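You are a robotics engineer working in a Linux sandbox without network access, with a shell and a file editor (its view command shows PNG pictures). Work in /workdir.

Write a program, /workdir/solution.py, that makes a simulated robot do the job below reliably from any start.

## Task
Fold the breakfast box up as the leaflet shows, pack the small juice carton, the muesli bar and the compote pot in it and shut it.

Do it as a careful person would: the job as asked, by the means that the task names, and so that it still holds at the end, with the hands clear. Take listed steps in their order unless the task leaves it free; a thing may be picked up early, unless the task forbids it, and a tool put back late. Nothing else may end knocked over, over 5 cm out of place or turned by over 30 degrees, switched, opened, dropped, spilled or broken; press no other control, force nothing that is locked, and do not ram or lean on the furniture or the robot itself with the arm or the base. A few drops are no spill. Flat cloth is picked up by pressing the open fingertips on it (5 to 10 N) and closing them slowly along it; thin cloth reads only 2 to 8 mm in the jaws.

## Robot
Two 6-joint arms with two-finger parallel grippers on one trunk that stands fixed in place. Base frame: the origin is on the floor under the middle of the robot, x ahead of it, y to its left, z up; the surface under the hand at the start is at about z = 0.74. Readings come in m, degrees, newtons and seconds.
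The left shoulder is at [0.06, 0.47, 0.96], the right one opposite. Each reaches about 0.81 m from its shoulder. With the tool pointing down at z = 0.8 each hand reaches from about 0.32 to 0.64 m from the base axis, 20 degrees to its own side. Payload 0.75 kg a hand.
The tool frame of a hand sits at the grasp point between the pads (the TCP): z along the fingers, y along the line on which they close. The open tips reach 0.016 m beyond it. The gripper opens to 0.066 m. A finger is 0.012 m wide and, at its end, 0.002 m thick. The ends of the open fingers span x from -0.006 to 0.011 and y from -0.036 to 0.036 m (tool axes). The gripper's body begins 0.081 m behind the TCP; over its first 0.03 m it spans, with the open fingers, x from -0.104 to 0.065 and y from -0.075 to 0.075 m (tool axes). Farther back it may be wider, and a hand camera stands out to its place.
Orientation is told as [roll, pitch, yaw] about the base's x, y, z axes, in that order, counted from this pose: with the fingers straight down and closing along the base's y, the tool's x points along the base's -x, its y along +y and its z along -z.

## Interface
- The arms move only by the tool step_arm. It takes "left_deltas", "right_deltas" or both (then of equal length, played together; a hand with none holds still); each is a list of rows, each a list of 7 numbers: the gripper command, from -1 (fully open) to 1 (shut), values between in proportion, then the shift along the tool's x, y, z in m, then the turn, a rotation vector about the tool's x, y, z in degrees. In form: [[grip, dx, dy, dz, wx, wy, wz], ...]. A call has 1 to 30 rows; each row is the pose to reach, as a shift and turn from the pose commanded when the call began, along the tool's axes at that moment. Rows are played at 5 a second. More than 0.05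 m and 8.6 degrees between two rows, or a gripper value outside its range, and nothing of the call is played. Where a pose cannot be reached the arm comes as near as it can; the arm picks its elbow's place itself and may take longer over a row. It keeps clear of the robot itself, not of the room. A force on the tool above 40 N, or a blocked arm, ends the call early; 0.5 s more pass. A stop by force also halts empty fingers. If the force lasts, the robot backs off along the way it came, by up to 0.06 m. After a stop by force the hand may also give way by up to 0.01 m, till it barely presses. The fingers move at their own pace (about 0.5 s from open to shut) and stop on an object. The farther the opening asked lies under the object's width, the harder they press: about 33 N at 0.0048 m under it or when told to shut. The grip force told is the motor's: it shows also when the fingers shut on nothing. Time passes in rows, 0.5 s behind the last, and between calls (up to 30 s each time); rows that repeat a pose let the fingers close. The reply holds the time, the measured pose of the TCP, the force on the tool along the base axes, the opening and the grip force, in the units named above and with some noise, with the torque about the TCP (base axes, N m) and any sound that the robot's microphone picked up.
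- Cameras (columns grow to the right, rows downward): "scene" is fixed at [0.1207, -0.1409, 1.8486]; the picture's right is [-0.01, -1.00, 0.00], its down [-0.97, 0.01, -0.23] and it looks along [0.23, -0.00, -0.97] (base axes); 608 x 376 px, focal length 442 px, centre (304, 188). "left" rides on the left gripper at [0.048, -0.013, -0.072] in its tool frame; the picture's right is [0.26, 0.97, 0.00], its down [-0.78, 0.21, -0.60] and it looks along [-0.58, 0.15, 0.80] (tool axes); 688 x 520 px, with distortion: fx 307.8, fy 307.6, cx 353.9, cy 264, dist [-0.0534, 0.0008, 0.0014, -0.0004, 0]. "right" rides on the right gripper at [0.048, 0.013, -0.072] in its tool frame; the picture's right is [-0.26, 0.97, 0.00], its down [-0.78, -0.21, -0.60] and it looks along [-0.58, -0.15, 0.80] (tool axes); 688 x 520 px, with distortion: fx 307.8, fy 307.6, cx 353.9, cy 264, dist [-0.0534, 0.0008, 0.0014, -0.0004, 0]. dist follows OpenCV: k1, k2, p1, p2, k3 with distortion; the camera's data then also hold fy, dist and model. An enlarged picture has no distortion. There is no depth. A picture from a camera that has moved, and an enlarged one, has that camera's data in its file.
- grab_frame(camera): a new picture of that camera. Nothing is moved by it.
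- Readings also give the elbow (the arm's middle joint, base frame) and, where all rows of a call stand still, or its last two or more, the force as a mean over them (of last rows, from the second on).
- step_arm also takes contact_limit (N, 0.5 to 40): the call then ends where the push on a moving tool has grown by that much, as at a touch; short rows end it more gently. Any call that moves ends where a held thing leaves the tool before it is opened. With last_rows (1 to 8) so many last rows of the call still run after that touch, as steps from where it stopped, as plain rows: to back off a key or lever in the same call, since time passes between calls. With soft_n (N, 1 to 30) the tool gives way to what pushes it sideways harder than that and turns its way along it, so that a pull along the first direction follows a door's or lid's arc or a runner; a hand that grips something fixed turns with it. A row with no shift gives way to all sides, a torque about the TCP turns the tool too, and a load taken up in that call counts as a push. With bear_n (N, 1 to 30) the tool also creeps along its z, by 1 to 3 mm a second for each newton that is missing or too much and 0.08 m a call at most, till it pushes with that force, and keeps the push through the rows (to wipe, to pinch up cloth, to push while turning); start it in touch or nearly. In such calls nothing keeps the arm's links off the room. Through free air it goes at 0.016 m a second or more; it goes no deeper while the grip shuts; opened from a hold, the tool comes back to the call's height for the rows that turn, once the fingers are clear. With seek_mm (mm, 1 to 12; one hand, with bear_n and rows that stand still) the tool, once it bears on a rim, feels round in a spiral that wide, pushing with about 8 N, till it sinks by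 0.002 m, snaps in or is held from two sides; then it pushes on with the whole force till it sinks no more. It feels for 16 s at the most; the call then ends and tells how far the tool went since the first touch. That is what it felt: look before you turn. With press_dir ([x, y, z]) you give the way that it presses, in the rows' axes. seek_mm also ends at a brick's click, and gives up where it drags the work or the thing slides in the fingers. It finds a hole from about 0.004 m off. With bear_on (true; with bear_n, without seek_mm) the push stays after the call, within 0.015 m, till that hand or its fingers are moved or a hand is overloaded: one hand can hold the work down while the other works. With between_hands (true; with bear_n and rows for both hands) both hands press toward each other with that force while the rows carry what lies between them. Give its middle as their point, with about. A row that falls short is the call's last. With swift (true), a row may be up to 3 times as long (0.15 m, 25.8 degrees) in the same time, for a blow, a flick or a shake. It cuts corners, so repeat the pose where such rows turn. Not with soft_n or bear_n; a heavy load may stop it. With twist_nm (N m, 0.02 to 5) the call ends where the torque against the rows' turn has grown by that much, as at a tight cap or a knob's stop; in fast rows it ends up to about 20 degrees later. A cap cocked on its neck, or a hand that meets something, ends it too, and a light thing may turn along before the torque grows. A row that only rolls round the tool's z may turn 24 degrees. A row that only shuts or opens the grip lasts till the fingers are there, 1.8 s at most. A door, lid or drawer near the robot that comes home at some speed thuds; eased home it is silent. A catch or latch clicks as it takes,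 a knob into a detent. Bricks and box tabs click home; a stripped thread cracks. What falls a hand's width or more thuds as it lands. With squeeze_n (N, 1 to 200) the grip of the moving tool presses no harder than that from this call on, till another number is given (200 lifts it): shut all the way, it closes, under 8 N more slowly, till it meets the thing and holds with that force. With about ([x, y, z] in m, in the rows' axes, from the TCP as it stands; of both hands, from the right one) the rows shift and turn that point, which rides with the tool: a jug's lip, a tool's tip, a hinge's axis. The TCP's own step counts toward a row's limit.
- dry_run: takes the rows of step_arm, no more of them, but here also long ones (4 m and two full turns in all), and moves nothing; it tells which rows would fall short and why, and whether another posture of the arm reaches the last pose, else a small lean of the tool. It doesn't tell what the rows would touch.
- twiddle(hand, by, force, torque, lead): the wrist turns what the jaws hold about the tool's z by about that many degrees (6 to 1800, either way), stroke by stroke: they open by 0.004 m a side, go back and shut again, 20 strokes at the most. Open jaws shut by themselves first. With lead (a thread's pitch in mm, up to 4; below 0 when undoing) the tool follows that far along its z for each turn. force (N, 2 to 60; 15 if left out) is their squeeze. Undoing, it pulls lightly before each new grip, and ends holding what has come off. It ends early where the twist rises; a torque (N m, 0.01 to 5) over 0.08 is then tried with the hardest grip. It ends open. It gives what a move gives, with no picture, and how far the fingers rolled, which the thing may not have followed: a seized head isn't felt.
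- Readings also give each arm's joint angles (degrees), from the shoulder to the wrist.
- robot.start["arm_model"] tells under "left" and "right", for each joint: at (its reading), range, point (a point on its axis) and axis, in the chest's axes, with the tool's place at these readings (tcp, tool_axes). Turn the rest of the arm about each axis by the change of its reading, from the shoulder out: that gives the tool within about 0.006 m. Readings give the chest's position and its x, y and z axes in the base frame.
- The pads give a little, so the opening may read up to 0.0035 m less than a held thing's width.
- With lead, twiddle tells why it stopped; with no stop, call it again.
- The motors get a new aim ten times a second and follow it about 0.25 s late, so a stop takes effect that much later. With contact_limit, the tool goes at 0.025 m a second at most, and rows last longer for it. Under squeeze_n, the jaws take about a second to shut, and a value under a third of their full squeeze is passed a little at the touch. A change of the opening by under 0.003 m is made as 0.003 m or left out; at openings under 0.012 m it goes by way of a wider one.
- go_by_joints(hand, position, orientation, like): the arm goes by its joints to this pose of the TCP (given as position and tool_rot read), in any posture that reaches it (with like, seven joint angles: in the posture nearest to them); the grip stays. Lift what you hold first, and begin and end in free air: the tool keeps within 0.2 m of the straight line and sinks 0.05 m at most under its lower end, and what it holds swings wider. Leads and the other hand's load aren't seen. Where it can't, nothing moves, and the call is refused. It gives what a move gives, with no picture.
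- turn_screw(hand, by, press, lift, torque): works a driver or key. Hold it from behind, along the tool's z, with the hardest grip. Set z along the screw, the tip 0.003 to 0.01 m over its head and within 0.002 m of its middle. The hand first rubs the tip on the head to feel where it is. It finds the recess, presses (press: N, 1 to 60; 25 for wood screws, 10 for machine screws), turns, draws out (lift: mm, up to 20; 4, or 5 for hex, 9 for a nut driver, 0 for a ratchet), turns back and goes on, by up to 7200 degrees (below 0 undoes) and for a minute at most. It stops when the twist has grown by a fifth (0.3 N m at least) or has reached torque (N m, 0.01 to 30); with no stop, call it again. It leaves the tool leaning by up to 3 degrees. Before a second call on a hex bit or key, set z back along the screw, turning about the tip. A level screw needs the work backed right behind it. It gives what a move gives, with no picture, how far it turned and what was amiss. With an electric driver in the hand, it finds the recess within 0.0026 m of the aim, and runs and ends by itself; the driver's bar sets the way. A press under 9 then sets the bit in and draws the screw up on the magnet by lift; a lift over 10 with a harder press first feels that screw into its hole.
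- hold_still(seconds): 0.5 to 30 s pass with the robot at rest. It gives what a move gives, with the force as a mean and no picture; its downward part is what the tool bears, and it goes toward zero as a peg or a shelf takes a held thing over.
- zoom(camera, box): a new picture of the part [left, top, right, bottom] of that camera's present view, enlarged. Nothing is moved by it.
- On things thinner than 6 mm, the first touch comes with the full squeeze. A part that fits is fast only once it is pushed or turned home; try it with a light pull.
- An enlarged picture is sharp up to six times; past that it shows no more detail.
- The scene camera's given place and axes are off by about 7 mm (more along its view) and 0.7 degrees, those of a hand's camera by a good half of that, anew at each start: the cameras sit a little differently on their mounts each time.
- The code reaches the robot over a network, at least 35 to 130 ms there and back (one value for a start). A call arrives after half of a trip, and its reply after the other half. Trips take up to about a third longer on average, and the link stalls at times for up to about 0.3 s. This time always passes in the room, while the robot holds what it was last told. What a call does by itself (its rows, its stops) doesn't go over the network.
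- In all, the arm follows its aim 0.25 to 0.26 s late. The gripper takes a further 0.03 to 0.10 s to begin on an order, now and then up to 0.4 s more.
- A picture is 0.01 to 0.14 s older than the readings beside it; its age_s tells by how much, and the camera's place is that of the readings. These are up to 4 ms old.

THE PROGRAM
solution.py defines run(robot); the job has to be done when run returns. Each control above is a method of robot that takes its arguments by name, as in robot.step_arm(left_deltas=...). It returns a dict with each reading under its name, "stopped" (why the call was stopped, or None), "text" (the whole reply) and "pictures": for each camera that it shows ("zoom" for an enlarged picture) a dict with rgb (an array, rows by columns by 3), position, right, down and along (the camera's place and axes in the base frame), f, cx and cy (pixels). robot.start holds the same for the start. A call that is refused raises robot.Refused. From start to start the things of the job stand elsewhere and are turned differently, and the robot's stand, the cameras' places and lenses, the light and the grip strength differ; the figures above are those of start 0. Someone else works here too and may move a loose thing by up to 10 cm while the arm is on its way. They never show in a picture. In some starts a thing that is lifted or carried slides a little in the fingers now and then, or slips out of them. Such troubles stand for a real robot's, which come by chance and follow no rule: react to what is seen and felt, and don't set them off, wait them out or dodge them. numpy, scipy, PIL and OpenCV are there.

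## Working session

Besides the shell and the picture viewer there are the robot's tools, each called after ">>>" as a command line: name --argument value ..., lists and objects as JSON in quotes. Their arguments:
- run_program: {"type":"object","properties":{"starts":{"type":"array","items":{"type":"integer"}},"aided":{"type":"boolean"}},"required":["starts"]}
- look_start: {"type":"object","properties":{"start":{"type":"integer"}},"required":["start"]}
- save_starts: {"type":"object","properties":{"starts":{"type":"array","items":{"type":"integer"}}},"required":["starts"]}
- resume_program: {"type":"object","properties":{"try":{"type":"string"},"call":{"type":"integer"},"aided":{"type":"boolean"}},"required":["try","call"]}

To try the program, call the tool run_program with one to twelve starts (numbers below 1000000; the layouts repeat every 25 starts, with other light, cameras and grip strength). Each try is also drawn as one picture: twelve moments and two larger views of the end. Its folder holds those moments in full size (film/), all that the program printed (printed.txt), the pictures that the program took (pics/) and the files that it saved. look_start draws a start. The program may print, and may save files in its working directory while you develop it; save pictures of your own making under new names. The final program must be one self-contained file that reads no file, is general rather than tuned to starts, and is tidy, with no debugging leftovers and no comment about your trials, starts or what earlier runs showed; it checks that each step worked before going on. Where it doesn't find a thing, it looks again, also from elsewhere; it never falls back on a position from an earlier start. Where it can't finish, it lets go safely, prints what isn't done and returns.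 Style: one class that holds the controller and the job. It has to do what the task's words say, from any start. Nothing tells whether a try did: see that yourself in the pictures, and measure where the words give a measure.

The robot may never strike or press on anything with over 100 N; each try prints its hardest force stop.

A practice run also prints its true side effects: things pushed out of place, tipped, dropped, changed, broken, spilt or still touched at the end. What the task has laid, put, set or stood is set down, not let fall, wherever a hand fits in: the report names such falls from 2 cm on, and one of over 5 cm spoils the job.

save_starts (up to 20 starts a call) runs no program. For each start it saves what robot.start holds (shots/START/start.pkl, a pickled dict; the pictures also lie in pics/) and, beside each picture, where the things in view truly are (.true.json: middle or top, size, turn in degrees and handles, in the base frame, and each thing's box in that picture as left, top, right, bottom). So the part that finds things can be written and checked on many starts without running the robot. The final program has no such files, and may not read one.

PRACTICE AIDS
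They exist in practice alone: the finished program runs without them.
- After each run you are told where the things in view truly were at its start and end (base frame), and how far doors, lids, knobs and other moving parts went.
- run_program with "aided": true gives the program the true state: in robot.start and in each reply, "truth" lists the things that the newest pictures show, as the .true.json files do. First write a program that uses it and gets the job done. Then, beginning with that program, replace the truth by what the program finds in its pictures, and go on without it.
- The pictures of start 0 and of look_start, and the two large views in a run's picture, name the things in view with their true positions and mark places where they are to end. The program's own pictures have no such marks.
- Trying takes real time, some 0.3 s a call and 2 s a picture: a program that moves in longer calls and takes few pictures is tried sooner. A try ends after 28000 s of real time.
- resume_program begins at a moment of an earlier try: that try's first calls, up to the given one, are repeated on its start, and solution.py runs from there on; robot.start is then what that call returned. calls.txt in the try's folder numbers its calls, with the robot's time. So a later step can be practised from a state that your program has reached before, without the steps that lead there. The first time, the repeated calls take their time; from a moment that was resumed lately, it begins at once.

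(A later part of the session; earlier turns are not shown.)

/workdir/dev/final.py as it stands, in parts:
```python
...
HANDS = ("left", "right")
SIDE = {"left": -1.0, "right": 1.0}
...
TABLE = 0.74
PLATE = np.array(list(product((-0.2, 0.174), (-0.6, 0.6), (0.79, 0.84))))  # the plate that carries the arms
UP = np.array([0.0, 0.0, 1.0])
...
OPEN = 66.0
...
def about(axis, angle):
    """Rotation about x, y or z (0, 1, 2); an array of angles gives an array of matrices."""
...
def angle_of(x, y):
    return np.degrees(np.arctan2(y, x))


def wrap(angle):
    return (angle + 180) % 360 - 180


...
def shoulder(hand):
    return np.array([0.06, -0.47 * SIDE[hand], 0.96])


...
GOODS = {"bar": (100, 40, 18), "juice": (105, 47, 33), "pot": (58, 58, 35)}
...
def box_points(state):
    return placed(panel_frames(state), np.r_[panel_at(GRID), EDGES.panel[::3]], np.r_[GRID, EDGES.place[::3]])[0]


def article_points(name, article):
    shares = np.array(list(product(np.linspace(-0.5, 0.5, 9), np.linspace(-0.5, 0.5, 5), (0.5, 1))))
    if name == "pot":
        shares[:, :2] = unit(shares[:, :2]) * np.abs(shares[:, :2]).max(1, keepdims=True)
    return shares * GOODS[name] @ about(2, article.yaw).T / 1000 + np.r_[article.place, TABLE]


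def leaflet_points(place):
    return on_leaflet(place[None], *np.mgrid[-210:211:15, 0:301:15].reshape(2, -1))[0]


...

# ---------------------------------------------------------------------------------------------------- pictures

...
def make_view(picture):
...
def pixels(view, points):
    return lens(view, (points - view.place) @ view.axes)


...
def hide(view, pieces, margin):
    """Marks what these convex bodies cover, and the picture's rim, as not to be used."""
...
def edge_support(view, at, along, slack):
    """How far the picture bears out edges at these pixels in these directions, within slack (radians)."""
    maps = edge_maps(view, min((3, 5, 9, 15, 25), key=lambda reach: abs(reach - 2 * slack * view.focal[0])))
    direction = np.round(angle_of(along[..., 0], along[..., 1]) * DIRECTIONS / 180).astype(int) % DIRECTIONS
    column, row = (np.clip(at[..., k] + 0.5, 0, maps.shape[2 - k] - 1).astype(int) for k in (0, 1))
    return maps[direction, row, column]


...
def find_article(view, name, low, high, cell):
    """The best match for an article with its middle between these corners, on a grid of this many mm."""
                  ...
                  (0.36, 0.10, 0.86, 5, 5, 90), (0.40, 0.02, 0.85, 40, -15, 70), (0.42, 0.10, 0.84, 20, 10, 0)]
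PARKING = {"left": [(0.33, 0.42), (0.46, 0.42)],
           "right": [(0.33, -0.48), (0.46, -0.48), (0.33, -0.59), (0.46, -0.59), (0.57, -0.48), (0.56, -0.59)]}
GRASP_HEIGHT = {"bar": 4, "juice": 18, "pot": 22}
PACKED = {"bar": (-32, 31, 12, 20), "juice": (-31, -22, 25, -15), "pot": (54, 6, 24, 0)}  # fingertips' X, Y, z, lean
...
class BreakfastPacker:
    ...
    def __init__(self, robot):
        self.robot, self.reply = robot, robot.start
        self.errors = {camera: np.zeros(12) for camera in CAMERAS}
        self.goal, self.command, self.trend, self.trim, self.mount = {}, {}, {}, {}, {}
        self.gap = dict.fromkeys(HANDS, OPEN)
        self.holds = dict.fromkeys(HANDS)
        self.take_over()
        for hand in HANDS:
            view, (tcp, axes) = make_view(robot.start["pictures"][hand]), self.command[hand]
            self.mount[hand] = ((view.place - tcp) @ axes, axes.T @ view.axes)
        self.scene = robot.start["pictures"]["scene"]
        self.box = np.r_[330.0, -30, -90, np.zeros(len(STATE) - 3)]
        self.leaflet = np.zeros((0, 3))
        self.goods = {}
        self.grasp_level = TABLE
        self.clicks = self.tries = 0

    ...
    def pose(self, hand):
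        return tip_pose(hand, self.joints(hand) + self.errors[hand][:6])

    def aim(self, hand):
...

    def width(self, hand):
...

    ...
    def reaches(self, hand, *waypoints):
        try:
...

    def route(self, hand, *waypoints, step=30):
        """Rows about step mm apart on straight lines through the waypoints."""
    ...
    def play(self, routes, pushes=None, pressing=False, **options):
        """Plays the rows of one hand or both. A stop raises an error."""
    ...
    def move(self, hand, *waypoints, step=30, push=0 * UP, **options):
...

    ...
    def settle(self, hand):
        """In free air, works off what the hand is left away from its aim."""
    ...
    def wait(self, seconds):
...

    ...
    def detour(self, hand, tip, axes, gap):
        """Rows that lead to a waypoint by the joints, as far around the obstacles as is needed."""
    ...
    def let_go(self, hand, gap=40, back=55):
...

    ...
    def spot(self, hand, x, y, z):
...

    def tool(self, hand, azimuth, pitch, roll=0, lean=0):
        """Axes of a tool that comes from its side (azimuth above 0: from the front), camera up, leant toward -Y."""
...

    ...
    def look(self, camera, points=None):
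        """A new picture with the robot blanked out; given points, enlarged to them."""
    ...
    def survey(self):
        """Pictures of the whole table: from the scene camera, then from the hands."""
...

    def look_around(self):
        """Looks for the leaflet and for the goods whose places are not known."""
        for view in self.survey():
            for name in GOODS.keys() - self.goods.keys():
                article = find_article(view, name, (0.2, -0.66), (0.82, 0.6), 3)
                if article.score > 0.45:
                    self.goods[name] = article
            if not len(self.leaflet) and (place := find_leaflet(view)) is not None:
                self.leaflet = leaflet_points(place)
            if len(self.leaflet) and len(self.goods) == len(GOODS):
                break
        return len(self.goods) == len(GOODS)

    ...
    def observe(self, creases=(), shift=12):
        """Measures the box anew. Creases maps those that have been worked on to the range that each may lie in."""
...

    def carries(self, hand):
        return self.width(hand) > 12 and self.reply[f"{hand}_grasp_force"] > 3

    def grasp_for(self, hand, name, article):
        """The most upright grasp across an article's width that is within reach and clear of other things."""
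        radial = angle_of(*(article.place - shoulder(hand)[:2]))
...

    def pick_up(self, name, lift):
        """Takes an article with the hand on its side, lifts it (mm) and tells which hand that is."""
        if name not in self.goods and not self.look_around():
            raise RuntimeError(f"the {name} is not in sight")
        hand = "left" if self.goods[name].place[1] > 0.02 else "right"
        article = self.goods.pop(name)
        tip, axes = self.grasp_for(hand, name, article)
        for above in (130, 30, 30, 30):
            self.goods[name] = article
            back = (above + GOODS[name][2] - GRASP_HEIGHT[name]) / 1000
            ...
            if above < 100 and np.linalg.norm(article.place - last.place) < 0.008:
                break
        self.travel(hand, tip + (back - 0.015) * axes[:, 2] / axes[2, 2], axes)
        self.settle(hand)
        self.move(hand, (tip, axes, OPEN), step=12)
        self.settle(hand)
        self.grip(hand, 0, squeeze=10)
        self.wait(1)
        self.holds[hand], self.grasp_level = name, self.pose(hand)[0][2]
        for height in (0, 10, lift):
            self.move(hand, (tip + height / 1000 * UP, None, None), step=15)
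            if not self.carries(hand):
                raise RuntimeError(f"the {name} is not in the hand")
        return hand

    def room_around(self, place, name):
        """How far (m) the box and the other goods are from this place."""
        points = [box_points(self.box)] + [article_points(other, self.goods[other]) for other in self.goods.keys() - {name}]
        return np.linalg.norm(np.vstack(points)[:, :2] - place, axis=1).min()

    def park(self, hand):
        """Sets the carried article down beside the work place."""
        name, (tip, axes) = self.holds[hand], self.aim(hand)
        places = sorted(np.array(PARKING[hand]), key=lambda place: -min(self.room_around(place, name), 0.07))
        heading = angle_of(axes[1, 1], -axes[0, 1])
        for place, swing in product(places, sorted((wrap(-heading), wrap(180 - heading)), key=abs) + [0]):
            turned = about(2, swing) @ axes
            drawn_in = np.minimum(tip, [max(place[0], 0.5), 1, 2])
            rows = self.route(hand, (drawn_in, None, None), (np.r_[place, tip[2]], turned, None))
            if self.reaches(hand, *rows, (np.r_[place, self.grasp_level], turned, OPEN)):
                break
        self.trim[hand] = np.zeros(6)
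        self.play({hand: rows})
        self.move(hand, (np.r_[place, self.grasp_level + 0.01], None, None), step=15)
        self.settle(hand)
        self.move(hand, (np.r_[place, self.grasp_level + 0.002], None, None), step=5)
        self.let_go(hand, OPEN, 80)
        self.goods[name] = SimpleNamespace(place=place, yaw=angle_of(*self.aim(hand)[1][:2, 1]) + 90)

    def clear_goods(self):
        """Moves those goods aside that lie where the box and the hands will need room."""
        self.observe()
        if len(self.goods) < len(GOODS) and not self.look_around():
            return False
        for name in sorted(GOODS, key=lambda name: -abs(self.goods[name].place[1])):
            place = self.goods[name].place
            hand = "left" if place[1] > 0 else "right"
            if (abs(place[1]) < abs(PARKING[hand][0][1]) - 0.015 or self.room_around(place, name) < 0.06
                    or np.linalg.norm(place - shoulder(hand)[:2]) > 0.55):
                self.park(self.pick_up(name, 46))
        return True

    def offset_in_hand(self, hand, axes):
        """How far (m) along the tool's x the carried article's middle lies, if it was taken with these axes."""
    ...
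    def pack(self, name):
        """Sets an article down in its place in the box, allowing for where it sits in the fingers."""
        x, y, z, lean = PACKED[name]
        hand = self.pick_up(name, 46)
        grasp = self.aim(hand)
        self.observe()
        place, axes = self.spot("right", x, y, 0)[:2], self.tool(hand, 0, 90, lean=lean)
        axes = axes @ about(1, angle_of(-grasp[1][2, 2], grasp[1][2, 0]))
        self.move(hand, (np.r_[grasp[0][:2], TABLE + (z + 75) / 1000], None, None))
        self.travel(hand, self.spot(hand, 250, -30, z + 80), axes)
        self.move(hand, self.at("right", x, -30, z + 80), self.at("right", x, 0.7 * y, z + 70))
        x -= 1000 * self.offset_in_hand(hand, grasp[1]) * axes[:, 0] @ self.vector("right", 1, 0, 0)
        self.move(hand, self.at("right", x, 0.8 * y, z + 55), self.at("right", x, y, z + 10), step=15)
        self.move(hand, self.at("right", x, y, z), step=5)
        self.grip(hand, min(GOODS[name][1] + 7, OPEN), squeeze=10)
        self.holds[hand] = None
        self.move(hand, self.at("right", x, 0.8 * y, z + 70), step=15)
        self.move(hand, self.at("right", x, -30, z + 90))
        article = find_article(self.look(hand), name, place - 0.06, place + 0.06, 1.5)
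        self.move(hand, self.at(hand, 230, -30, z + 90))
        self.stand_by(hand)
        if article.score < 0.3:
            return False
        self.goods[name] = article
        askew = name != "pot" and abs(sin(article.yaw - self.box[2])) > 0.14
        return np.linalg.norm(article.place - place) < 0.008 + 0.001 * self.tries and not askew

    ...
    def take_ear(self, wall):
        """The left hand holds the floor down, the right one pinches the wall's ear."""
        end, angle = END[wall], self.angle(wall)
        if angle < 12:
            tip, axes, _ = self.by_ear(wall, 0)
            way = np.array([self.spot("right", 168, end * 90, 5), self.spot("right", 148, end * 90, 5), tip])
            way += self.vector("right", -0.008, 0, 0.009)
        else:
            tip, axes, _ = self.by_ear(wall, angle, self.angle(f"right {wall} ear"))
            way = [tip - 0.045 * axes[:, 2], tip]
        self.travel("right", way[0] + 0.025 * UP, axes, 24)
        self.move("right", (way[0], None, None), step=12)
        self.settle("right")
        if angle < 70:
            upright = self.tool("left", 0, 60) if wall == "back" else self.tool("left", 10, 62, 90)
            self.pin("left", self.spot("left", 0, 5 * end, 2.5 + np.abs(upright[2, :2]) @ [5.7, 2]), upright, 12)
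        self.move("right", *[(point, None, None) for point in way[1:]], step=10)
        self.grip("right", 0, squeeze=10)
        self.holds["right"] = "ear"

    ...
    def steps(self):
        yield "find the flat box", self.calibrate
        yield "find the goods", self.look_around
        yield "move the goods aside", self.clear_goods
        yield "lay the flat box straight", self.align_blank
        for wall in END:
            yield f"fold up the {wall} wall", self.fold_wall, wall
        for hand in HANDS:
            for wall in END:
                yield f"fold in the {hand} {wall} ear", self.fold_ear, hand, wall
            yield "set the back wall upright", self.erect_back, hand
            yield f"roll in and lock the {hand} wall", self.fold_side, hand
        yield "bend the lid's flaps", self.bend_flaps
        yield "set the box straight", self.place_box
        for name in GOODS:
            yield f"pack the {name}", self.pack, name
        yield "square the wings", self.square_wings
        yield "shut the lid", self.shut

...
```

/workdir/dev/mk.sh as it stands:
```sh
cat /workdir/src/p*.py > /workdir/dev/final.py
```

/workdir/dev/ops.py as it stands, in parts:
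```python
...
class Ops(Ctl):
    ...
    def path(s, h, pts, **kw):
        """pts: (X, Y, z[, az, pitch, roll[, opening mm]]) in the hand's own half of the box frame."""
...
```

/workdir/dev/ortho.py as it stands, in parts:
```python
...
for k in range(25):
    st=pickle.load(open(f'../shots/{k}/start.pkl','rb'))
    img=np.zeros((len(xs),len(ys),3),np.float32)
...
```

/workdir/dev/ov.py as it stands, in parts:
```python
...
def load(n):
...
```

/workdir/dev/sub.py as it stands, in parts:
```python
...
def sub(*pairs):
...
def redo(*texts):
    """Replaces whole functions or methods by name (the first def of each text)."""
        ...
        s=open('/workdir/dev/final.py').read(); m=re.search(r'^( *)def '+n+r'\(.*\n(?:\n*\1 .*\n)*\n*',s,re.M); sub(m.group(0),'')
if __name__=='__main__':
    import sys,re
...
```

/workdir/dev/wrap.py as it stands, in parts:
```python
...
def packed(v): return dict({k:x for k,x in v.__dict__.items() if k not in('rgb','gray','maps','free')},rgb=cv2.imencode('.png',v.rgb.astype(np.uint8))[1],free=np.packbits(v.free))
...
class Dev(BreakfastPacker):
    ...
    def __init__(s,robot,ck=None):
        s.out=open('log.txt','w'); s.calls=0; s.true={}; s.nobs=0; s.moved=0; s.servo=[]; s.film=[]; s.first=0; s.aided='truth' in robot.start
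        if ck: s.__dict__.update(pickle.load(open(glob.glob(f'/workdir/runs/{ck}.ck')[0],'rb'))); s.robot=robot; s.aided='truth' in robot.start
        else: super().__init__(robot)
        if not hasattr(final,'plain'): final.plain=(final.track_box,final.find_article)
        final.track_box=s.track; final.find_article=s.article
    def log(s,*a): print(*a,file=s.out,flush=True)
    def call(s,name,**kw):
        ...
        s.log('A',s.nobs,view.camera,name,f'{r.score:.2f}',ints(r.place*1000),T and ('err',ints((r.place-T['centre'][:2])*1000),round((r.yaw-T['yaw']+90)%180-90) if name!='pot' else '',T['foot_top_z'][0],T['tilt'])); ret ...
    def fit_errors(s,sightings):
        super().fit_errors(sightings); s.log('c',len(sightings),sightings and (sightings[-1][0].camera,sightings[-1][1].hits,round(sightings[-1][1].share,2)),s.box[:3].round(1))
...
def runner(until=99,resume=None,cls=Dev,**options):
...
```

```bash
cd /workdir/dev && sed -n 1,135p ../src/p1_geometry.py
```

```text
"""Folds the breakfast box, packs the juice, the bar and the pot in it, and shuts it.

The base frame is in metres. The box frame is in millimetres: its origin is the middle of the box's floor, X points
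to the right, Y toward the lid. Where a hand is named, X points to that hand's side. Angles are in degrees.
"""
from itertools import product
from types import SimpleNamespace

import cv2
import numpy as np
from scipy.optimize import least_squares
from scipy.spatial.transform import Rotation

# ---------------------------------------------------------------------------------------------------- the robot

HANDS = ("left", "right")
SIDE = {"left": -1.0, "right": 1.0}
OTHER = {"left": "right", "right": "left"}
TABLE = 0.74
PLATE = np.array(list(product((-0.2, 0.174), (-0.6, 0.6), (0.79, 0.84))))  # the plate that carries the arms
UP = np.array([0.0, 0.0, 1.0])
DOWNWARD = np.diag([-1.0, 1.0, -1.0])
FLANGE = np.array([[0.0, 0.0, 1.0], [0.0, 1.0, 0.0], [-1.0, 0.0, 0.0]])
UPPER_ARM, FOREARM, WRIST, ELBOW_BEND = 0.3059, 0.300, 0.1998, 11.31
JOINT_RANGE = np.array([[-175, 175], [-104, 70], [14, 176], [-175, 175], [-105, 126], [-175, 175]])
LEAST_BEND = 14  # a straighter wrist has to spin to follow a path
LEAST_REACH = 0.17  # with the wrist nearer to the shoulder, forces are read far too high
JOINT_LAG = np.array([0.12, 0.73, 0.42, 0.19, 0.24, 0.16])  # how far friction keeps a joint behind its command
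JOINT_STIFFNESS = np.array([86.0, 190.0, 190.0, 30.0, 80.0, 8.0])  # N m per radian
TIP = np.array([0.003, 0.0, 0.016])  # between the fingertips, in the tool frame
OPEN = 66.0
# Parts of a hand in mm: x from, x to, y from, y to, behind the tips from, to. A finger's y counts from its pad.
HAND_BLOCKS = [(-20, 20, -75, 75, 92, 120), (25, 65, -26, 26, 88, 115), (-104, -55, -22, 22, 100, 145),
               (-60, -20, -15, 15, 115, 150), (-30, 30, -35, 35, 120, 240)]
# Sections through a finger in mm: behind the tip, x from, x to, thickness.
FINGER_SECTIONS = [(0, -3, 8.5, 1), (18, -12, 11.5, 9), (36, -20, 14.5, 17), (54, -29, 17.5, 24), (66, -36, 29, 25),
                   (92, -28, 24, 25)]
FINGER_PIECES = 2 * len(FINGER_SECTIONS) - 2


def turn(vector):
    return Rotation.from_rotvec(vector, degrees=True).as_matrix()


def turn_of(matrix):
    return Rotation.from_matrix(matrix).as_rotvec(degrees=True)


def about(axis, angle):
    """Rotation about x, y or z (0, 1, 2); an array of angles gives an array of matrices."""
    angle = np.radians(angle)
    i, j = (axis + 1) % 3, (axis + 2) % 3
    matrix = np.zeros(np.shape(angle) + (3, 3))
    matrix[..., axis, axis] = 1
    matrix[..., i, i] = matrix[..., j, j] = np.cos(angle)
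    matrix[..., j, i] = np.sin(angle)
    matrix[..., i, j] = -np.sin(angle)
    return matrix


def cos(angle):
    return np.cos(np.radians(angle))


def sin(angle):
    return np.sin(np.radians(angle))


def angle_of(x, y):
    return np.degrees(np.arctan2(y, x))


def wrap(angle):
    return (angle + 180) % 360 - 180


def unit(vector):
    return vector / (np.linalg.norm(vector, axis=-1, keepdims=True) + 1e-12)


def shoulder(hand):
    return np.array([0.06, -0.47 * SIDE[hand], 0.96])


def arm(hand, q):
    """TCP, tool axes, elbow and wrist at these joint angles."""
    waist = about(2, SIDE[hand] * q[0])
    elbow = shoulder(hand) + waist @ about(1, q[1] + ELBOW_BEND)[:, 2] * UPPER_ARM
    forearm = waist @ about(1, q[1] + q[2] - 90)
    wrist = elbow + forearm[:, 0] * FOREARM
    axes = forearm @ about(0, SIDE[hand] * q[3]) @ about(1, q[4]) @ about(0, SIDE[hand] * q[5]) @ FLANGE
    return wrist + axes[:, 2] * WRIST, axes, elbow, wrist


def tip_pose(hand, q):
    tcp, axes = arm(hand, q)[:2]
    return tcp + axes @ TIP, axes


def joints_for(hand, tcp, axes, near=None):
    """Joint angles for a pose of the TCP, with the wrist bent the usual way unless near is closer to the other."""
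    reach = tcp - axes[:, 2] * WRIST - shoulder(hand)
    span = np.linalg.norm(reach)
    if not 0.05 < span < UPPER_ARM + FOREARM - 1e-4:
        raise RuntimeError(f"a place is out of the {hand} hand's reach")
    heading, rise = angle_of(*reach[:2]), angle_of(np.hypot(*reach[:2]), reach[2])
    upper = 90 - rise - np.degrees(np.arccos((UPPER_ARM ** 2 + span ** 2 - FOREARM ** 2) / (2 * UPPER_ARM * span)))
    fore = np.degrees(np.arccos((FOREARM ** 2 + span ** 2 - UPPER_ARM ** 2) / (2 * FOREARM * span))) - rise
    rest = (about(2, heading) @ about(1, fore)).T @ axes @ FLANGE.T
    roll, spin = angle_of(-rest[2, 0], rest[1, 0]), angle_of(rest[0, 2], rest[0, 1])
    bend, side = np.degrees(np.arccos(np.clip(rest[0, 0], -1, 1))), SIDE[hand]
    both = [np.array([side * heading, upper - ELBOW_BEND, fore - upper + ELBOW_BEND + 90, side * wrap(roll + flip),
                      cos(flip) * bend, side * wrap(spin + flip)]) for flip in (0, 180)]
    return both[0] if near is None else min(both, key=lambda q: np.abs(q - near).sum())


def jacobian(hand, q):
    tcp, axes, elbow, wrist = arm(hand, q)
    waist = about(2, SIDE[hand] * q[0])
    forearm = waist @ about(1, q[1] + q[2] - 90) @ about(0, SIDE[hand] * q[3])
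    spins = np.array([SIDE[hand] * UP, waist[:, 1], waist[:, 1], SIDE[hand] * forearm[:, 0], forearm[:, 1],
                      SIDE[hand] * axes[:, 2]])
    levers = tcp + axes @ TIP - np.array([shoulder(hand), shoulder(hand), elbow, wrist, wrist, wrist])
    return np.c_[np.cross(spins, levers), spins].T


def sag(hand, q):
    """How far the arm's weight draws the joints from their commands."""
    _, axes, elbow, wrist = arm(hand, q)
    ahead = about(2, SIDE[hand] * q[0])[:, 0]
    masses = np.array([0.8, 0.35, 0.4, 0.8])
    places = np.array([(shoulder(hand) + 2 * elbow) / 3, (elbow + wrist) / 2, 0.2 * elbow + 0.8 * wrist,
                       wrist + axes @ [-0.017, 0, 0.088]])
    return np.array([0, 1.42 * masses @ (places - shoulder(hand)) @ ahead,
                     1.2 * masses[1:] @ (places[1:] - elbow) @ ahead, 0, 0, 0])
```

```bash
cd /workdir/dev && python - <<'E'
from sub import *
sub('''TABLE = 0.74
''','''TABLE, TABLE_LENGTH = 0.74, 1.21
''',
'''PARKING = {"left": [(0.33, 0.42), (0.46, 0.42)],
           "right": [(0.33, -0.48), (0.46, -0.48), (0.33, -0.59), (0.46, -0.59), (0.57, -0.48), (0.56, -0.59)]}
''','''WORK_ROOM = 0.385  # this far to each side the hands come down to the table as they fold
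PARKING = [(x, y) for y in (0.46, 0.42, 0.52, 0.58) for x in (0.33, 0.46, 0.40, 0.52, 0.57)]
''',
'''        self.leaflet = np.zeros((0, 3))
        self.goods = {}
        self.grasp_level = TABLE
''','''        self.leaflet = self.table_ends = np.zeros((0, 3))
        self.goods, self.grasp = {}, None
''',
'''self.holds[hand], self.grasp_level = name, self.pose(hand)[0][2]''','''self.holds[hand], self.grasp = name, (self.pose(hand)[0], axes)''',
'''def leaflet_points(place):''','''def find_table_ends(views):
    """Points along the table's left and right edge, or None."""
    ends = np.array(list(product(np.arange(0.26, 0.7, 0.01), (-TABLE_LENGTH / 2, TABLE_LENGTH / 2), [TABLE])))
    options = np.array([ends @ about(2, yaw).T + [0, y, 0] for yaw in range(-8, 9) for y in np.arange(-0.3, 0.3, 0.005)])
    scores = sum(edge_support(view, pixels(view, options), pixels(view, options + [0.01, 0, 0]) - pixels(view, options),
                              0.012) for view in views).mean(1)
    return options[scores.argmax()] if scores.max() > 0.15 else None


def leaflet_points(place):''',
'''            way = np.array([self.spot("right", 168, end * 90, 5), self.spot("right", 148, end * 90, 5), tip])
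''','''            way = np.array([*(self.spot("right", x, end * 90, 5) for x in (168, 148)), tip - 0.014 * axes[:, 2], tip])
''',
'''        yield "find the goods", self.look_around
''','''        yield "find the table's ends", self.find_table
        yield "find the goods", self.look_around
''',
'''    def look_around(self):''','''    def find_table(self):
        views = [self.look(hand) for hand in HANDS]
        for view in self.survey():
            views.append(view)
            if (ends := find_table_ends(views)) is not None:
                self.table_ends = ends
                return True
        return False

    def look_around(self):''',
'''    def clear_goods(self):''','''    def in_the_way(self, name):
        """Whether an article lies where the box and the hands will need room, or too far off to be taken upright."""
        article = self.goods[name]
        return (np.abs(article_points(name, article)[:, 1]).min() < WORK_ROOM or self.room_around(article.place, name) < 0.06
                or min(np.linalg.norm(article.place - shoulder(hand)[:2]) for hand in HANDS) > 0.55)

    def clear_goods(self):''',
'''        hand = self.pick_up(name, 46)
        grasp = self.aim(hand)
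''','''        hand = self.pick_up(name)
''',
'''angle_of(-grasp[1][2, 2], grasp[1][2, 0])''','''angle_of(-self.grasp[1][2, 2], self.grasp[1][2, 0])''',
'''np.r_[grasp[0][:2], TABLE''','''np.r_[self.grasp[0][:2], TABLE''',
'''self.offset_in_hand(hand, grasp[1])''','''self.offset_in_hand(hand)''',
'''    def pick_up(self, name, lift):
        """Takes an article with the hand on its side, lifts it (mm) and tells which hand that is."""''','''    def pick_up(self, name):
        """Takes an article with the hand on its side, lifts it over the other goods and tells which hand that is."""''',
'''for height in (0, 10, lift):''','''for height in (0, 10, 46):''')
redo('''    def carries(self, hand):
        if self.reply[f"{hand}_grasp_force"] <= 3:
            self.wait(1)
        return self.width(hand) > 12 and self.reply[f"{hand}_grasp_force"] > 3
''','''    def room_around(self, place, name):
        """How much room (m) the box, the other goods and the table's ends leave around this place."""
        points = [box_points(self.box)] + [article_points(other, self.goods[other]) for other in self.goods.keys() - {name}]
        ends = self.table_ends[:, 1] * np.sign(place[1])
        return min(np.linalg.norm(np.vstack(points)[:, :2] - place, axis=1).min(), 2 * (ends[ends >= 0].min() - abs(place[1])))
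''','''    def park(self, hand):
        """Sets the carried article down beside the work place or, if no such place is in reach, where it was taken."""
        name, (tip, axes), level = self.holds[hand], self.aim(hand), self.grasp[0][2]
        places = sorted(np.multiply(PARKING, [1, -SIDE[hand]]), key=lambda place: -min(self.room_around(place, name), 0.07))
        heading = angle_of(axes[1, 1], -axes[0, 1])
        swings = sorted((wrap(-heading), wrap(180 - heading)), key=abs) + [0, 45, -45, 90, -90]
        for place, swing in product([place for place in places if self.room_around(place, name) > 0.04], swings):
            turned, drawn_in = about(2, swing) @ axes, np.minimum(tip, [max(place[0], 0.5), 1, 2])
            rows = self.route(hand, (drawn_in, about(2, swing / 2) @ axes, None), (np.r_[place, tip[2]], turned, None))
            if self.reaches(hand, (np.r_[place, level], turned, OPEN), *rows):
                break
        else:
            place, rows = self.grasp[0][:2], self.detour(hand, self.grasp[0] + 0.05 * UP, self.grasp[1], None)
        self.trim[hand] = np.zeros(6)
        self.play({hand: rows})
        self.move(hand, (np.r_[place, level + 0.01], None, None), step=15)
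        self.settle(hand)
        self.move(hand, (np.r_[place, level + 0.002], None, None), step=5)
        self.let_go(hand, OPEN, 80)
        self.goods[name] = SimpleNamespace(place=place, yaw=angle_of(*self.aim(hand)[1][:2, 1]) + 90)
''','''    def clear_goods(self):
        self.observe()
        if len(self.goods) < len(GOODS) and not self.look_around():
            return False
        for name in sorted(GOODS, key=lambda name: -abs(self.goods[name].place[1])):
            if self.in_the_way(name):
                self.park(self.pick_up(name))
        return self.tries > 1 or not any(map(self.in_the_way, GOODS))
''','''    def offset_in_hand(self, hand):
        """How far (m) along the tool's x the carried article's middle lies."""
        name, view, (tip, tool), (taken, axes) = self.holds[hand], self.look(hand), self.pose(hand), self.grasp
        if not self.carries(hand):
            raise RuntimeError(f"the {name} has left the hand")
        view.place, view.axes = taken[2] * UP + axes @ tool.T @ (view.place - tip), axes @ tool.T @ view.axes
        article = find_article(view, name, (-0.03, -0.03), (0.03, 0.03), 1.5)
        return article.place @ axes[:2, 0] if article.score > 0.35 else 0
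''')
E
grep -n "grasp_level" final.py; cat > et.py <<'E'
import pickle,sys
from final import *
def f(views,L):
    ends = np.array(list(product(np.arange(0.26, 0.7, 0.01), (-L / 2, L / 2), [TABLE])))
    prm=[(yaw,y) for yaw in range(-8, 9) for y in np.arange(-0.3, 0.3, 0.005)]
    options = np.array([ends @ about(2, yaw).T + [0, y, 0] for yaw,y in prm])
    scores = sum(edge_support(view, pixels(view, options), pixels(view, options + [0.01, 0, 0]) - pixels(view, options),0.012) for view in views).mean(1)
    k=scores.argmax(); mid=options[:,:,1].mean(1)
    return f'{prm[k][0]:3d} R{mid[k]-L/2:.3f} L{mid[k]+L/2:.3f} s{scores[k]:.2f} 2nd {scores[np.abs(mid-mid[k])>0.04].max():.2f}'
if __name__=='__main__':
  for k in range(25):
    st=pickle.load(open(f'../shots/{k}/start.pkl','rb'))
    views=[make_view(p) for p in st['pictures'].values()]
    for v in views: hide(v,[PLATE],2)
    print(k,f(views,1.19),'|',f(views,1.21),'|',f(views,1.23))
E
python et.py
```

```text
0   5 R-0.614 L0.576 s0.43 2nd 0.30 |   5 R-0.634 L0.576 s0.38 2nd 0.32 |   8 R-0.704 L0.526 s0.33 2nd 0.32
1   6 R-0.645 L0.545 s0.61 2nd 0.44 |   3 R-0.660 L0.550 s0.65 2nd 0.46 |   1 R-0.672 L0.558 s0.66 2nd 0.41
2  -6 R-0.855 L0.335 s0.40 2nd 0.33 |  -6 R-0.875 L0.335 s0.39 2nd 0.32 |  -6 R-0.895 L0.335 s0.37 2nd 0.35
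3  -8 R-0.926 L0.264 s0.38 2nd 0.35 |  -4 R-0.718 L0.492 s0.42 2nd 0.35 |   1 R-0.317 L0.913 s0.35 2nd 0.35
4   8 R-0.469 L0.721 s0.30 2nd 0.26 |   8 R-0.479 L0.731 s0.32 2nd 0.25 |  -4 R-0.493 L0.737 s0.29 2nd 0.24
5  -7 R-0.853 L0.337 s0.34 2nd 0.29 |  -8 R-0.866 L0.344 s0.33 2nd 0.28 |  -1 R-0.563 L0.667 s0.36 2nd 0.31
6   4 R-0.707 L0.483 s0.48 2nd 0.42 |   5 R-0.704 L0.506 s0.51 2nd 0.44 |   4 R-0.707 L0.523 s0.59 2nd 0.44
7   3 R-0.705 L0.485 s0.46 2nd 0.46 |  -4 R-0.698 L0.512 s0.48 2nd 0.40 |   3 R-0.700 L0.530 s0.59 2nd 0.40
8   0 R-0.570 L0.620 s0.41 2nd 0.36 |   0 R-0.575 L0.635 s0.44 2nd 0.35 |   2 R-0.578 L0.652 s0.39 2nd 0.35
9   4 R-0.727 L0.463 s0.47 2nd 0.35 |  -2 R-0.737 L0.473 s0.56 2nd 0.34 |  -5 R-0.746 L0.484 s0.58 2nd 0.34
10   5 R-0.739 L0.451 s0.42 2nd 0.37 |   5 R-0.739 L0.471 s0.38 2nd 0.37 |   8 R-0.489 L0.741 s0.39 2nd 0.38
11   2 R-0.563 L0.627 s0.42 2nd 0.28 |   4 R-0.572 L0.638 s0.41 2nd 0.32 |   8 R-0.594 L0.636 s0.38 2nd 0.34
12  -8 R-0.836 L0.354 s0.42 2nd 0.37 |  -8 R-0.841 L0.369 s0.40 2nd 0.38 |  -3 R-0.690 L0.540 s0.41 2nd 0.37
13  -4 R-0.498 L0.692 s0.43 2nd 0.35 |  -7 R-0.533 L0.677 s0.46 2nd 0.31 |  -5 R-0.536 L0.694 s0.44 2nd 0.39
14   3 R-0.490 L0.700 s0.40 2nd 0.35 |   3 R-0.495 L0.715 s0.38 2nd 0.33 |   2 R-0.538 L0.692 s0.39 2nd 0.31
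15   8 R-0.684 L0.506 s0.31 2nd 0.28 |  -4 R-0.643 L0.567 s0.38 2nd 0.30 |  -4 R-0.648 L0.582 s0.44 2nd 0.29
16  -5 R-0.696 L0.494 s0.36 2nd 0.30 |   0 R-0.690 L0.520 s0.35 2nd 0.29 |  -4 R-0.693 L0.537 s0.38 2nd 0.27
17   1 R-0.677 L0.513 s0.48 2nd 0.42 |   1 R-0.677 L0.533 s0.46 2nd 0.41 |   3 R-0.675 L0.555 s0.47 2nd 0.41
18  -3 R-0.450 L0.740 s0.28 2nd 0.25 |  -7 R-0.598 L0.612 s0.34 2nd 0.28 |  -5 R-0.606 L0.624 s0.36 2nd 0.24
19   0 R-0.505 L0.685 s0.51 2nd 0.40 |   3 R-0.525 L0.685 s0.57 2nd 0.27 |   0 R-0.535 L0.695 s0.53 2nd 0.28
20   0 R-0.660 L0.530 s0.41 2nd 0.31 |  -1 R-0.663 L0.547 s0.48 2nd 0.30 |  -2 R-0.672 L0.558 s0.47 2nd 0.30
21  -3 R-0.655 L0.535 s0.50 2nd 0.42 |  -2 R-0.682 L0.528 s0.63 2nd 0.41 |  -2 R-0.682 L0.548 s0.61 2nd 0.38
22  -7 R-0.898 L0.292 s0.36 2nd 0.36 |   0 R-0.545 L0.665 s0.38 2nd 0.37 |  -4 R-0.558 L0.672 s0.37 2nd 0.37
23   6 R-0.275 L0.915 s0.44 2nd 0.29 |   6 R-0.275 L0.935 s0.43 2nd 0.38 |   1 R-0.652 L0.578 s0.43 2nd 0.43
24  -4 R-0.658 L0.532 s0.41 2nd 0.28 |  -6 R-0.660 L0.550 s0.39 2nd 0.31 |   4 R-0.632 L0.598 s0.40 2nd 0.28
```

```bash
cd /workdir && python - <<'E'
s=open('dev/wrap.py').read()
s=s.replace("final.plain=(final.track_box,final.find_article)","final.plain=(final.track_box,final.find_article,final.find_table_ends)")
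s=s.replace("final.find_article=s.article\n","final.find_article=s.article; final.find_table_ends=s.tends\n")
s=s.replace("    def fit_errors(s","""    def tends(s,views):
        r=final.plain[2](views); pickle.dump([packed(v) for v in views],open('table.pk','wb')); s.log('T',len(views),r is not None and r[:2,1].round(3)); return r
    def fit_errors(s""",1)
open('dev/wrap.py','w').write(s)
E
cat > solution.py <<'E'
import sys; sys.path.insert(0,'/workdir/dev')
import wrap
run = wrap.runner(until=2, max_tries=4)
E
```

```text
(no output)
```

>>> run_program --starts '[2,3,4,5,8,10,12,13,16,18,22,23]'

```text
start 2: the program ran to its end; ended at 78 s after 53 calls; force stops 0; side effects: none; picture: runs/077_start2/film.png
truly, at the start (base frame, m): breakfast box middle [0.319, 0.108, 0.741], turned -57.0 degrees; small juice carton middle [0.495, -0.398, 0.756], turned 71.0 degrees; breakfast box inside top [0.323, 0.11, 0.742], turned -57.0 degrees; muesli bar middle [0.489, 0.377, 0.75], turned -97.0 degrees; compote pot middle [0.537, -0.215, 0.757], turned 0.0 degrees; breakfast box back wall middle [0.393, 0.156, 0.741], turned to -0.0 degrees (shut 90.0, open 0.0); breakfast box left outer wall middle [0.246, 0.222, 0.741], turned to 0.0 degrees (shut 90.0, open 0.0); breakfast box front wall middle [0.246, 0.061, 0.741], turned to 0.0 degrees (shut 90.0, open 0.0); breakfast box left back ear middle [0.322, 0.263, 0.741], turned to 0.0 degrees (shut 90.0, open 0.0); breakfast box left wall top middle [0.229, 0.248, 0.741], turned to -0.0 degrees (shut 90.0, open 0.0); breakfast box left front ear middle [0.177, 0.17, 0.741], turned to -0.0 degrees (shut 90.0, open 0.0); breakfast box lid middle [0.466, 0.202, 0.741], turned to -0.0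 degrees (shut 90.0, open 0.0); breakfast box right outer wall middle [0.393, -0.005, 0.741], turned to -0.0 degrees (shut 90.0, open 0.0); breakfast box right back ear middle [0.462, 0.046, 0.741], turned to 0.0 degrees (shut 90.0, open 0.0); breakfast box left inner wall middle [0.213, 0.274, 0.741], turned to 0.0 degrees (shut 90.0, open 0.0); breakfast box left lid wing middle [0.403, 0.304, 0.741], turned to 0.0 degrees (shut 90.0, open 0.0)
truly, at the end (base frame, m): breakfast box middle [0.319, 0.108, 0.741], turned -57.0 degrees; small juice carton middle [0.495, -0.398, 0.756], turned 71.0 degrees; breakfast box inside top [0.323, 0.11, 0.742], turned -57.0 degrees; muesli bar middle [0.489, 0.377, 0.75], turned -97.0 degrees; compote pot middle [0.537, -0.215, 0.757], turned 0.0 degrees; breakfast box left inner wall middle [0.213, 0.274, 0.741], turned to 0.0 degrees (shut 90.0, open 0.0); breakfast box left lid wing middle [0.403, 0.304, 0.741], turned to 0.0 degrees (shut 90.0, open 0.0); breakfast box left back ear middle [0.322, 0.263, 0.741], turned to 0.0 degrees (shut 90.0, open 0.0); breakfast box left wall top middle [0.229, 0.248, 0.741], turned to -0.0 degrees (shut 90.0, open 0.0); breakfast box left outer wall middle [0.246, 0.222, 0.741], turned to 0.0 degrees (shut 90.0, open 0.0); breakfast box left front ear middle [0.177, 0.17, 0.741], turned to -0.0 degrees (shut 90.0, open 0.0); breakfast box lid middle [0.466, 0.202, 0.741], turned to -0.0 degrees (shut 90.0, open 0.0); breakfast box back wall middle [0.393, 0.156, 0.741], turned to -0.0 degrees (shut 90.0, open 0.0); breakfast box tuck flap middle [0.536, 0.248, 0.741], turned to -0.0 degrees (shut 90.0, open 0.0)
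truly, parts that move: breakfast box back wall turns from 90 (shut) to 0 (open) degrees: -0 at the start, -0 to -0 on the way, -0 at the end; breakfast box left outer wall turns from 90 (shut) to 0 (open) degrees: 0 at the start, 0 to 0 on the way, 0 at the end; breakfast box front wall turns from 90 (shut) to 0 (open) degrees: 0 at the start, 0 to 0 on the way, 0 at the end; breakfast box left back ear turns from 90 (shut) to 0 (open) degrees: 0 at the start, 0 to 0 on the way, 0 at the end; breakfast box left wall top turns from 90 (shut) to 0 (open) degrees: -0 at the start, -0 to -0 on the way, -0 at the end; breakfast box left front ear turns from 90 (shut) to 0 (open) degrees: -0 at the start, -0 to -0 on the way, -0 at the end; breakfast box lid turns from 90 (shut) to 0 (open) degrees: -0 at the start, -0 to -0 on the way, -0 at the end; breakfast box right outer wall turns from 90 (shut) to 0 (open) degrees: -0 at the start, -0 to -0 on the way, -0 at the end

start 3: the program ran to its end; ended at 104 s after 65 calls; force stops 0; side effects: none; picture: runs/077_start3/film.png
truly, at the start (base frame, m): breakfast box middle [0.294, -0.183, 0.741], turned -82.0 degrees; small juice carton middle [0.502, -0.345, 0.758], turned 143.0 degrees; breakfast box inside top [0.298, -0.183, 0.742], turned -82.0 degrees; muesli bar middle [0.627, 0.169, 0.749], turned 22.0 degrees; compote pot middle [0.626, -0.331, 0.757], turned -154.0 degrees; breakfast box left back ear middle [0.361, -0.043, 0.741], turned to -0.0 degrees (shut 90.0, open 0.0); breakfast box left inner wall middle [0.266, 0.012, 0.741], turned to 0.0 degrees (shut 90.0, open 0.0); breakfast box left wall top middle [0.27, -0.019, 0.741], turned to 0.0 degrees (shut 90.0, open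 0.0); breakfast box left outer wall middle [0.275, -0.05, 0.741], turned to 0.0 degrees (shut 90.0, open 0.0); breakfast box left lid wing middle [0.451, -0.04, 0.741], turned to -0.0 degrees (shut 90.0, open 0.0); breakfast box left front ear middle [0.191, -0.068, 0.741], turned to 0.0 degrees (shut 90.0, open 0.0); breakfast box back wall middle [0.381, -0.171, 0.741], turned to -0.0 degrees (shut 90.0, open 0.0); breakfast box right inner wall middle [0.323, -0.378, 0.741], turned to -0.0 degrees (shut 90.0, open 0.0); breakfast box right wall top middle [0.318, -0.348, 0.741], turned to -0.0 degrees (shut 90.0, open 0.0); breakfast box lid middle [0.466, -0.158, 0.741], turned to 0.0 degrees (shut 90.0, open 0.0); breakfast box right back ear middle [0.398, -0.299, 0.741], turned to 0.0 degrees (shut 90.0, open 0.0)
truly, at the end (base frame, m): breakfast box middle [0.294, -0.183, 0.741], turned -82.0 degrees; small juice carton middle [0.502, -0.345, 0.758], turned 143.0 degrees; muesli bar middle [0.627, 0.169, 0.749], turned 22.0 degrees; compote pot middle [0.626, -0.331, 0.757], turned -154.0 degrees; breakfast box right inner wall middle [0.323, -0.378, 0.741], turned to -0.0 degrees (shut 90.0, open 0.0); breakfast box right wall top middle [0.318, -0.348, 0.741], turned to -0.0 degrees (shut 90.0, open 0.0); breakfast box right front ear middle [0.228, -0.324, 0.741], turned to -0.0 degrees (shut 90.0, open 0.0); breakfast box right outer wall middle [0.314, -0.317, 0.741], turned to 0.0 degrees (shut 90.0, open 0.0); breakfast box right back ear middle [0.398, -0.299, 0.741], turned to 0.0 degrees (shut 90.0, open 0.0); breakfast box front wall middle [0.208, -0.196, 0.741], turned to 0.0 degrees (shut 90.0, open 0.0); breakfast box right lid wing middle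 [0.486, -0.276, 0.741], turned to -0.0 degrees (shut 90.0, open 0.0); breakfast box back wall middle [0.381, -0.171, 0.741], turned to -0.0 degrees (shut 90.0, open 0.0); breakfast box lid middle [0.466, -0.158, 0.741], turned to 0.0 degrees (shut 90.0, open 0.0)
truly, parts that move: breakfast box left back ear turns from 90 (shut) to 0 (open) degrees: -0 at the start, -0 to -0 on the way, -0 at the end; breakfast box left inner wall turns from 90 (shut) to 0 (open) degrees: 0 at the start, 0 to 0 on the way, 0 at the end; breakfast box left wall top turns from 90 (shut) to 0 (open) degrees: 0 at the start, 0 to 0 on the way, 0 at the end; breakfast box left outer wall turns from 90 (shut) to 0 (open) degrees: 0 at the start, 0 to 0 on the way, 0 at the end; breakfast box left lid wing turns from 90 (shut) to 0 (open) degrees: -0 at the start, -0 to -0 on the way, -0 at the end; breakfast box left front ear turns from 90 (shut) to 0 (open) degrees: 0 at the start, 0 to 0 on the way, 0 at the end; breakfast box back wall turns from 90 (shut) to 0 (open) degrees: -0 at the start, -0 to -0 on the way, -0 at the end; breakfast box right inner wall turns from 90 (shut) to 0 (open) degrees: -0 at the start, -0 to -0 on the way, -0 at the end

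start 4: the program ran to its end; ended at 77 s after 53 calls; force stops 0; side effects: none; picture: runs/077_start4/film.png
truly, at the start (base frame, m): breakfast box middle [0.335, 0.022, 0.741], turned -89.0 degrees; small juice carton middle [0.486, -0.244, 0.756], turned 17.0 degrees; breakfast box inside top [0.339, 0.023, 0.742], turned -89.0 degrees; muesli bar middle [0.469, 0.465, 0.749], turned 146.0 degrees; compote pot middle [0.57, -0.087, 0.759], turned -17.0 degrees; breakfast box right front ear middle [0.251, -0.108, 0.741], turned to 0.0 degrees (shut 90.0, open 0.0); breakfast box right outer wall middle [0.337, -0.112, 0.741], turned to 0.0 degrees (shut 90.0, open 0.0); breakfast box right wall top middle [0.337, -0.144, 0.741], turned to -0.0 degrees (shut 90.0, open 0.0); breakfast box front wall middle [0.248, 0.021, 0.741], turned to -0.0 degrees (shut 90.0, open 0.0); breakfast box right inner wall middle [0.338, -0.175, 0.741], turned to -0.0 degrees (shut 90.0, open 0.0); breakfast box right back ear middle [0.423, -0.105, 0.741], turned to 0.0 degrees (shut 90.0, open 0.0); breakfast box back wall middle [0.422, 0.024, 0.741], turned to 0.0 degrees (shut 90.0, open 0.0); breakfast box left outer wall middle [0.333, 0.157, 0.741], turned to -0.0 degrees (shut 90.0, open 0.0); breakfast box left wall top middle [0.332, 0.189, 0.741], turned to -0.0 degrees (shut 90.0, open 0.0); breakfast box left front ear middle [0.247, 0.15, 0.741], turned to -0.0 degrees (shut 90.0, open 0.0); breakfast box left inner wall middle [0.332, 0.22, 0.741], turned to -0.0 degrees (shut 90.0, open 0.0)
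truly, at the end (base frame, m): breakfast box middle [0.335, 0.022, 0.741], turned -89.0 degrees; small juice carton middle [0.486, -0.244, 0.756], turned 17.0 degrees; muesli bar middle [0.469, 0.465, 0.749], turned 146.0 degrees; compote pot middle [0.57, -0.087, 0.759], turned -17.0 degrees; breakfast box left inner wall middle [0.332, 0.22, 0.741], turned to -0.0 degrees (shut 90.0, open 0.0); breakfast box left wall top middle [0.332, 0.189, 0.741], turned to -0.0 degrees (shut 90.0, open 0.0); breakfast box right inner wall middle [0.338, -0.175, 0.741], turned to -0.0 degrees (shut 90.0, open 0.0); breakfast box left outer wall middle [0.333, 0.157, 0.741], turned to -0.0 degrees (shut 90.0, open 0.0); breakfast box left front ear middle [0.247, 0.15, 0.741], turned to -0.0 degrees (shut 90.0, open 0.0); breakfast box right wall top middle [0.337, -0.144, 0.741], turned to -0.0 degrees (shut 90.0, open 0.0); breakfast box left back ear middle [0.419, 0.153, 0.741], turned to -0.0 degrees (shut 90.0, open 0.0); breakfast box right front ear middle [0.251, -0.108, 0.741], turned to 0.0 degrees (shut 90.0, open 0.0); breakfast box right outer wall middle [0.337, -0.112, 0.741], turned to 0.0 degrees (shut 90.0, open 0.0)
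truly, parts that move: breakfast box right front ear turns from 90 (shut) to 0 (open) degrees: 0 at the start, 0 to 0 on the way, 0 at the end; breakfast box right outer wall turns from 90 (shut) to 0 (open) degrees: 0 at the start, 0 to 0 on the way, 0 at the end; breakfast box right wall top turns from 90 (shut) to 0 (open) degrees: -0 at the start, -0 to -0 on the way, -0 at the end; breakfast box front wall turns from 90 (shut) to 0 (open) degrees: -0 at the start, -0 to -0 on the way, -0 at the end; breakfast box right inner wall turns from 90 (shut) to 0 (open) degrees: -0 at the start, -0 to -0 on the way, -0 at the end; breakfast box right back ear turns from 90 (shut) to 0 (open) degrees: 0 at the start, 0 to 0 on the way, 0 at the end; breakfast box back wall turns from 90 (shut) to 0 (open) degrees: 0 at the start, 0 to 0 on the way, 0 at the end; breakfast box left outer wall turns from 90 (shut) to 0 (open) degrees: -0 at the start, -0 to -0 on the way, -0 at the end

start 5: the program ran to its end; ended at 76 s after 53 calls; force stops 0; side effects: none; picture: runs/077_start5/film.png
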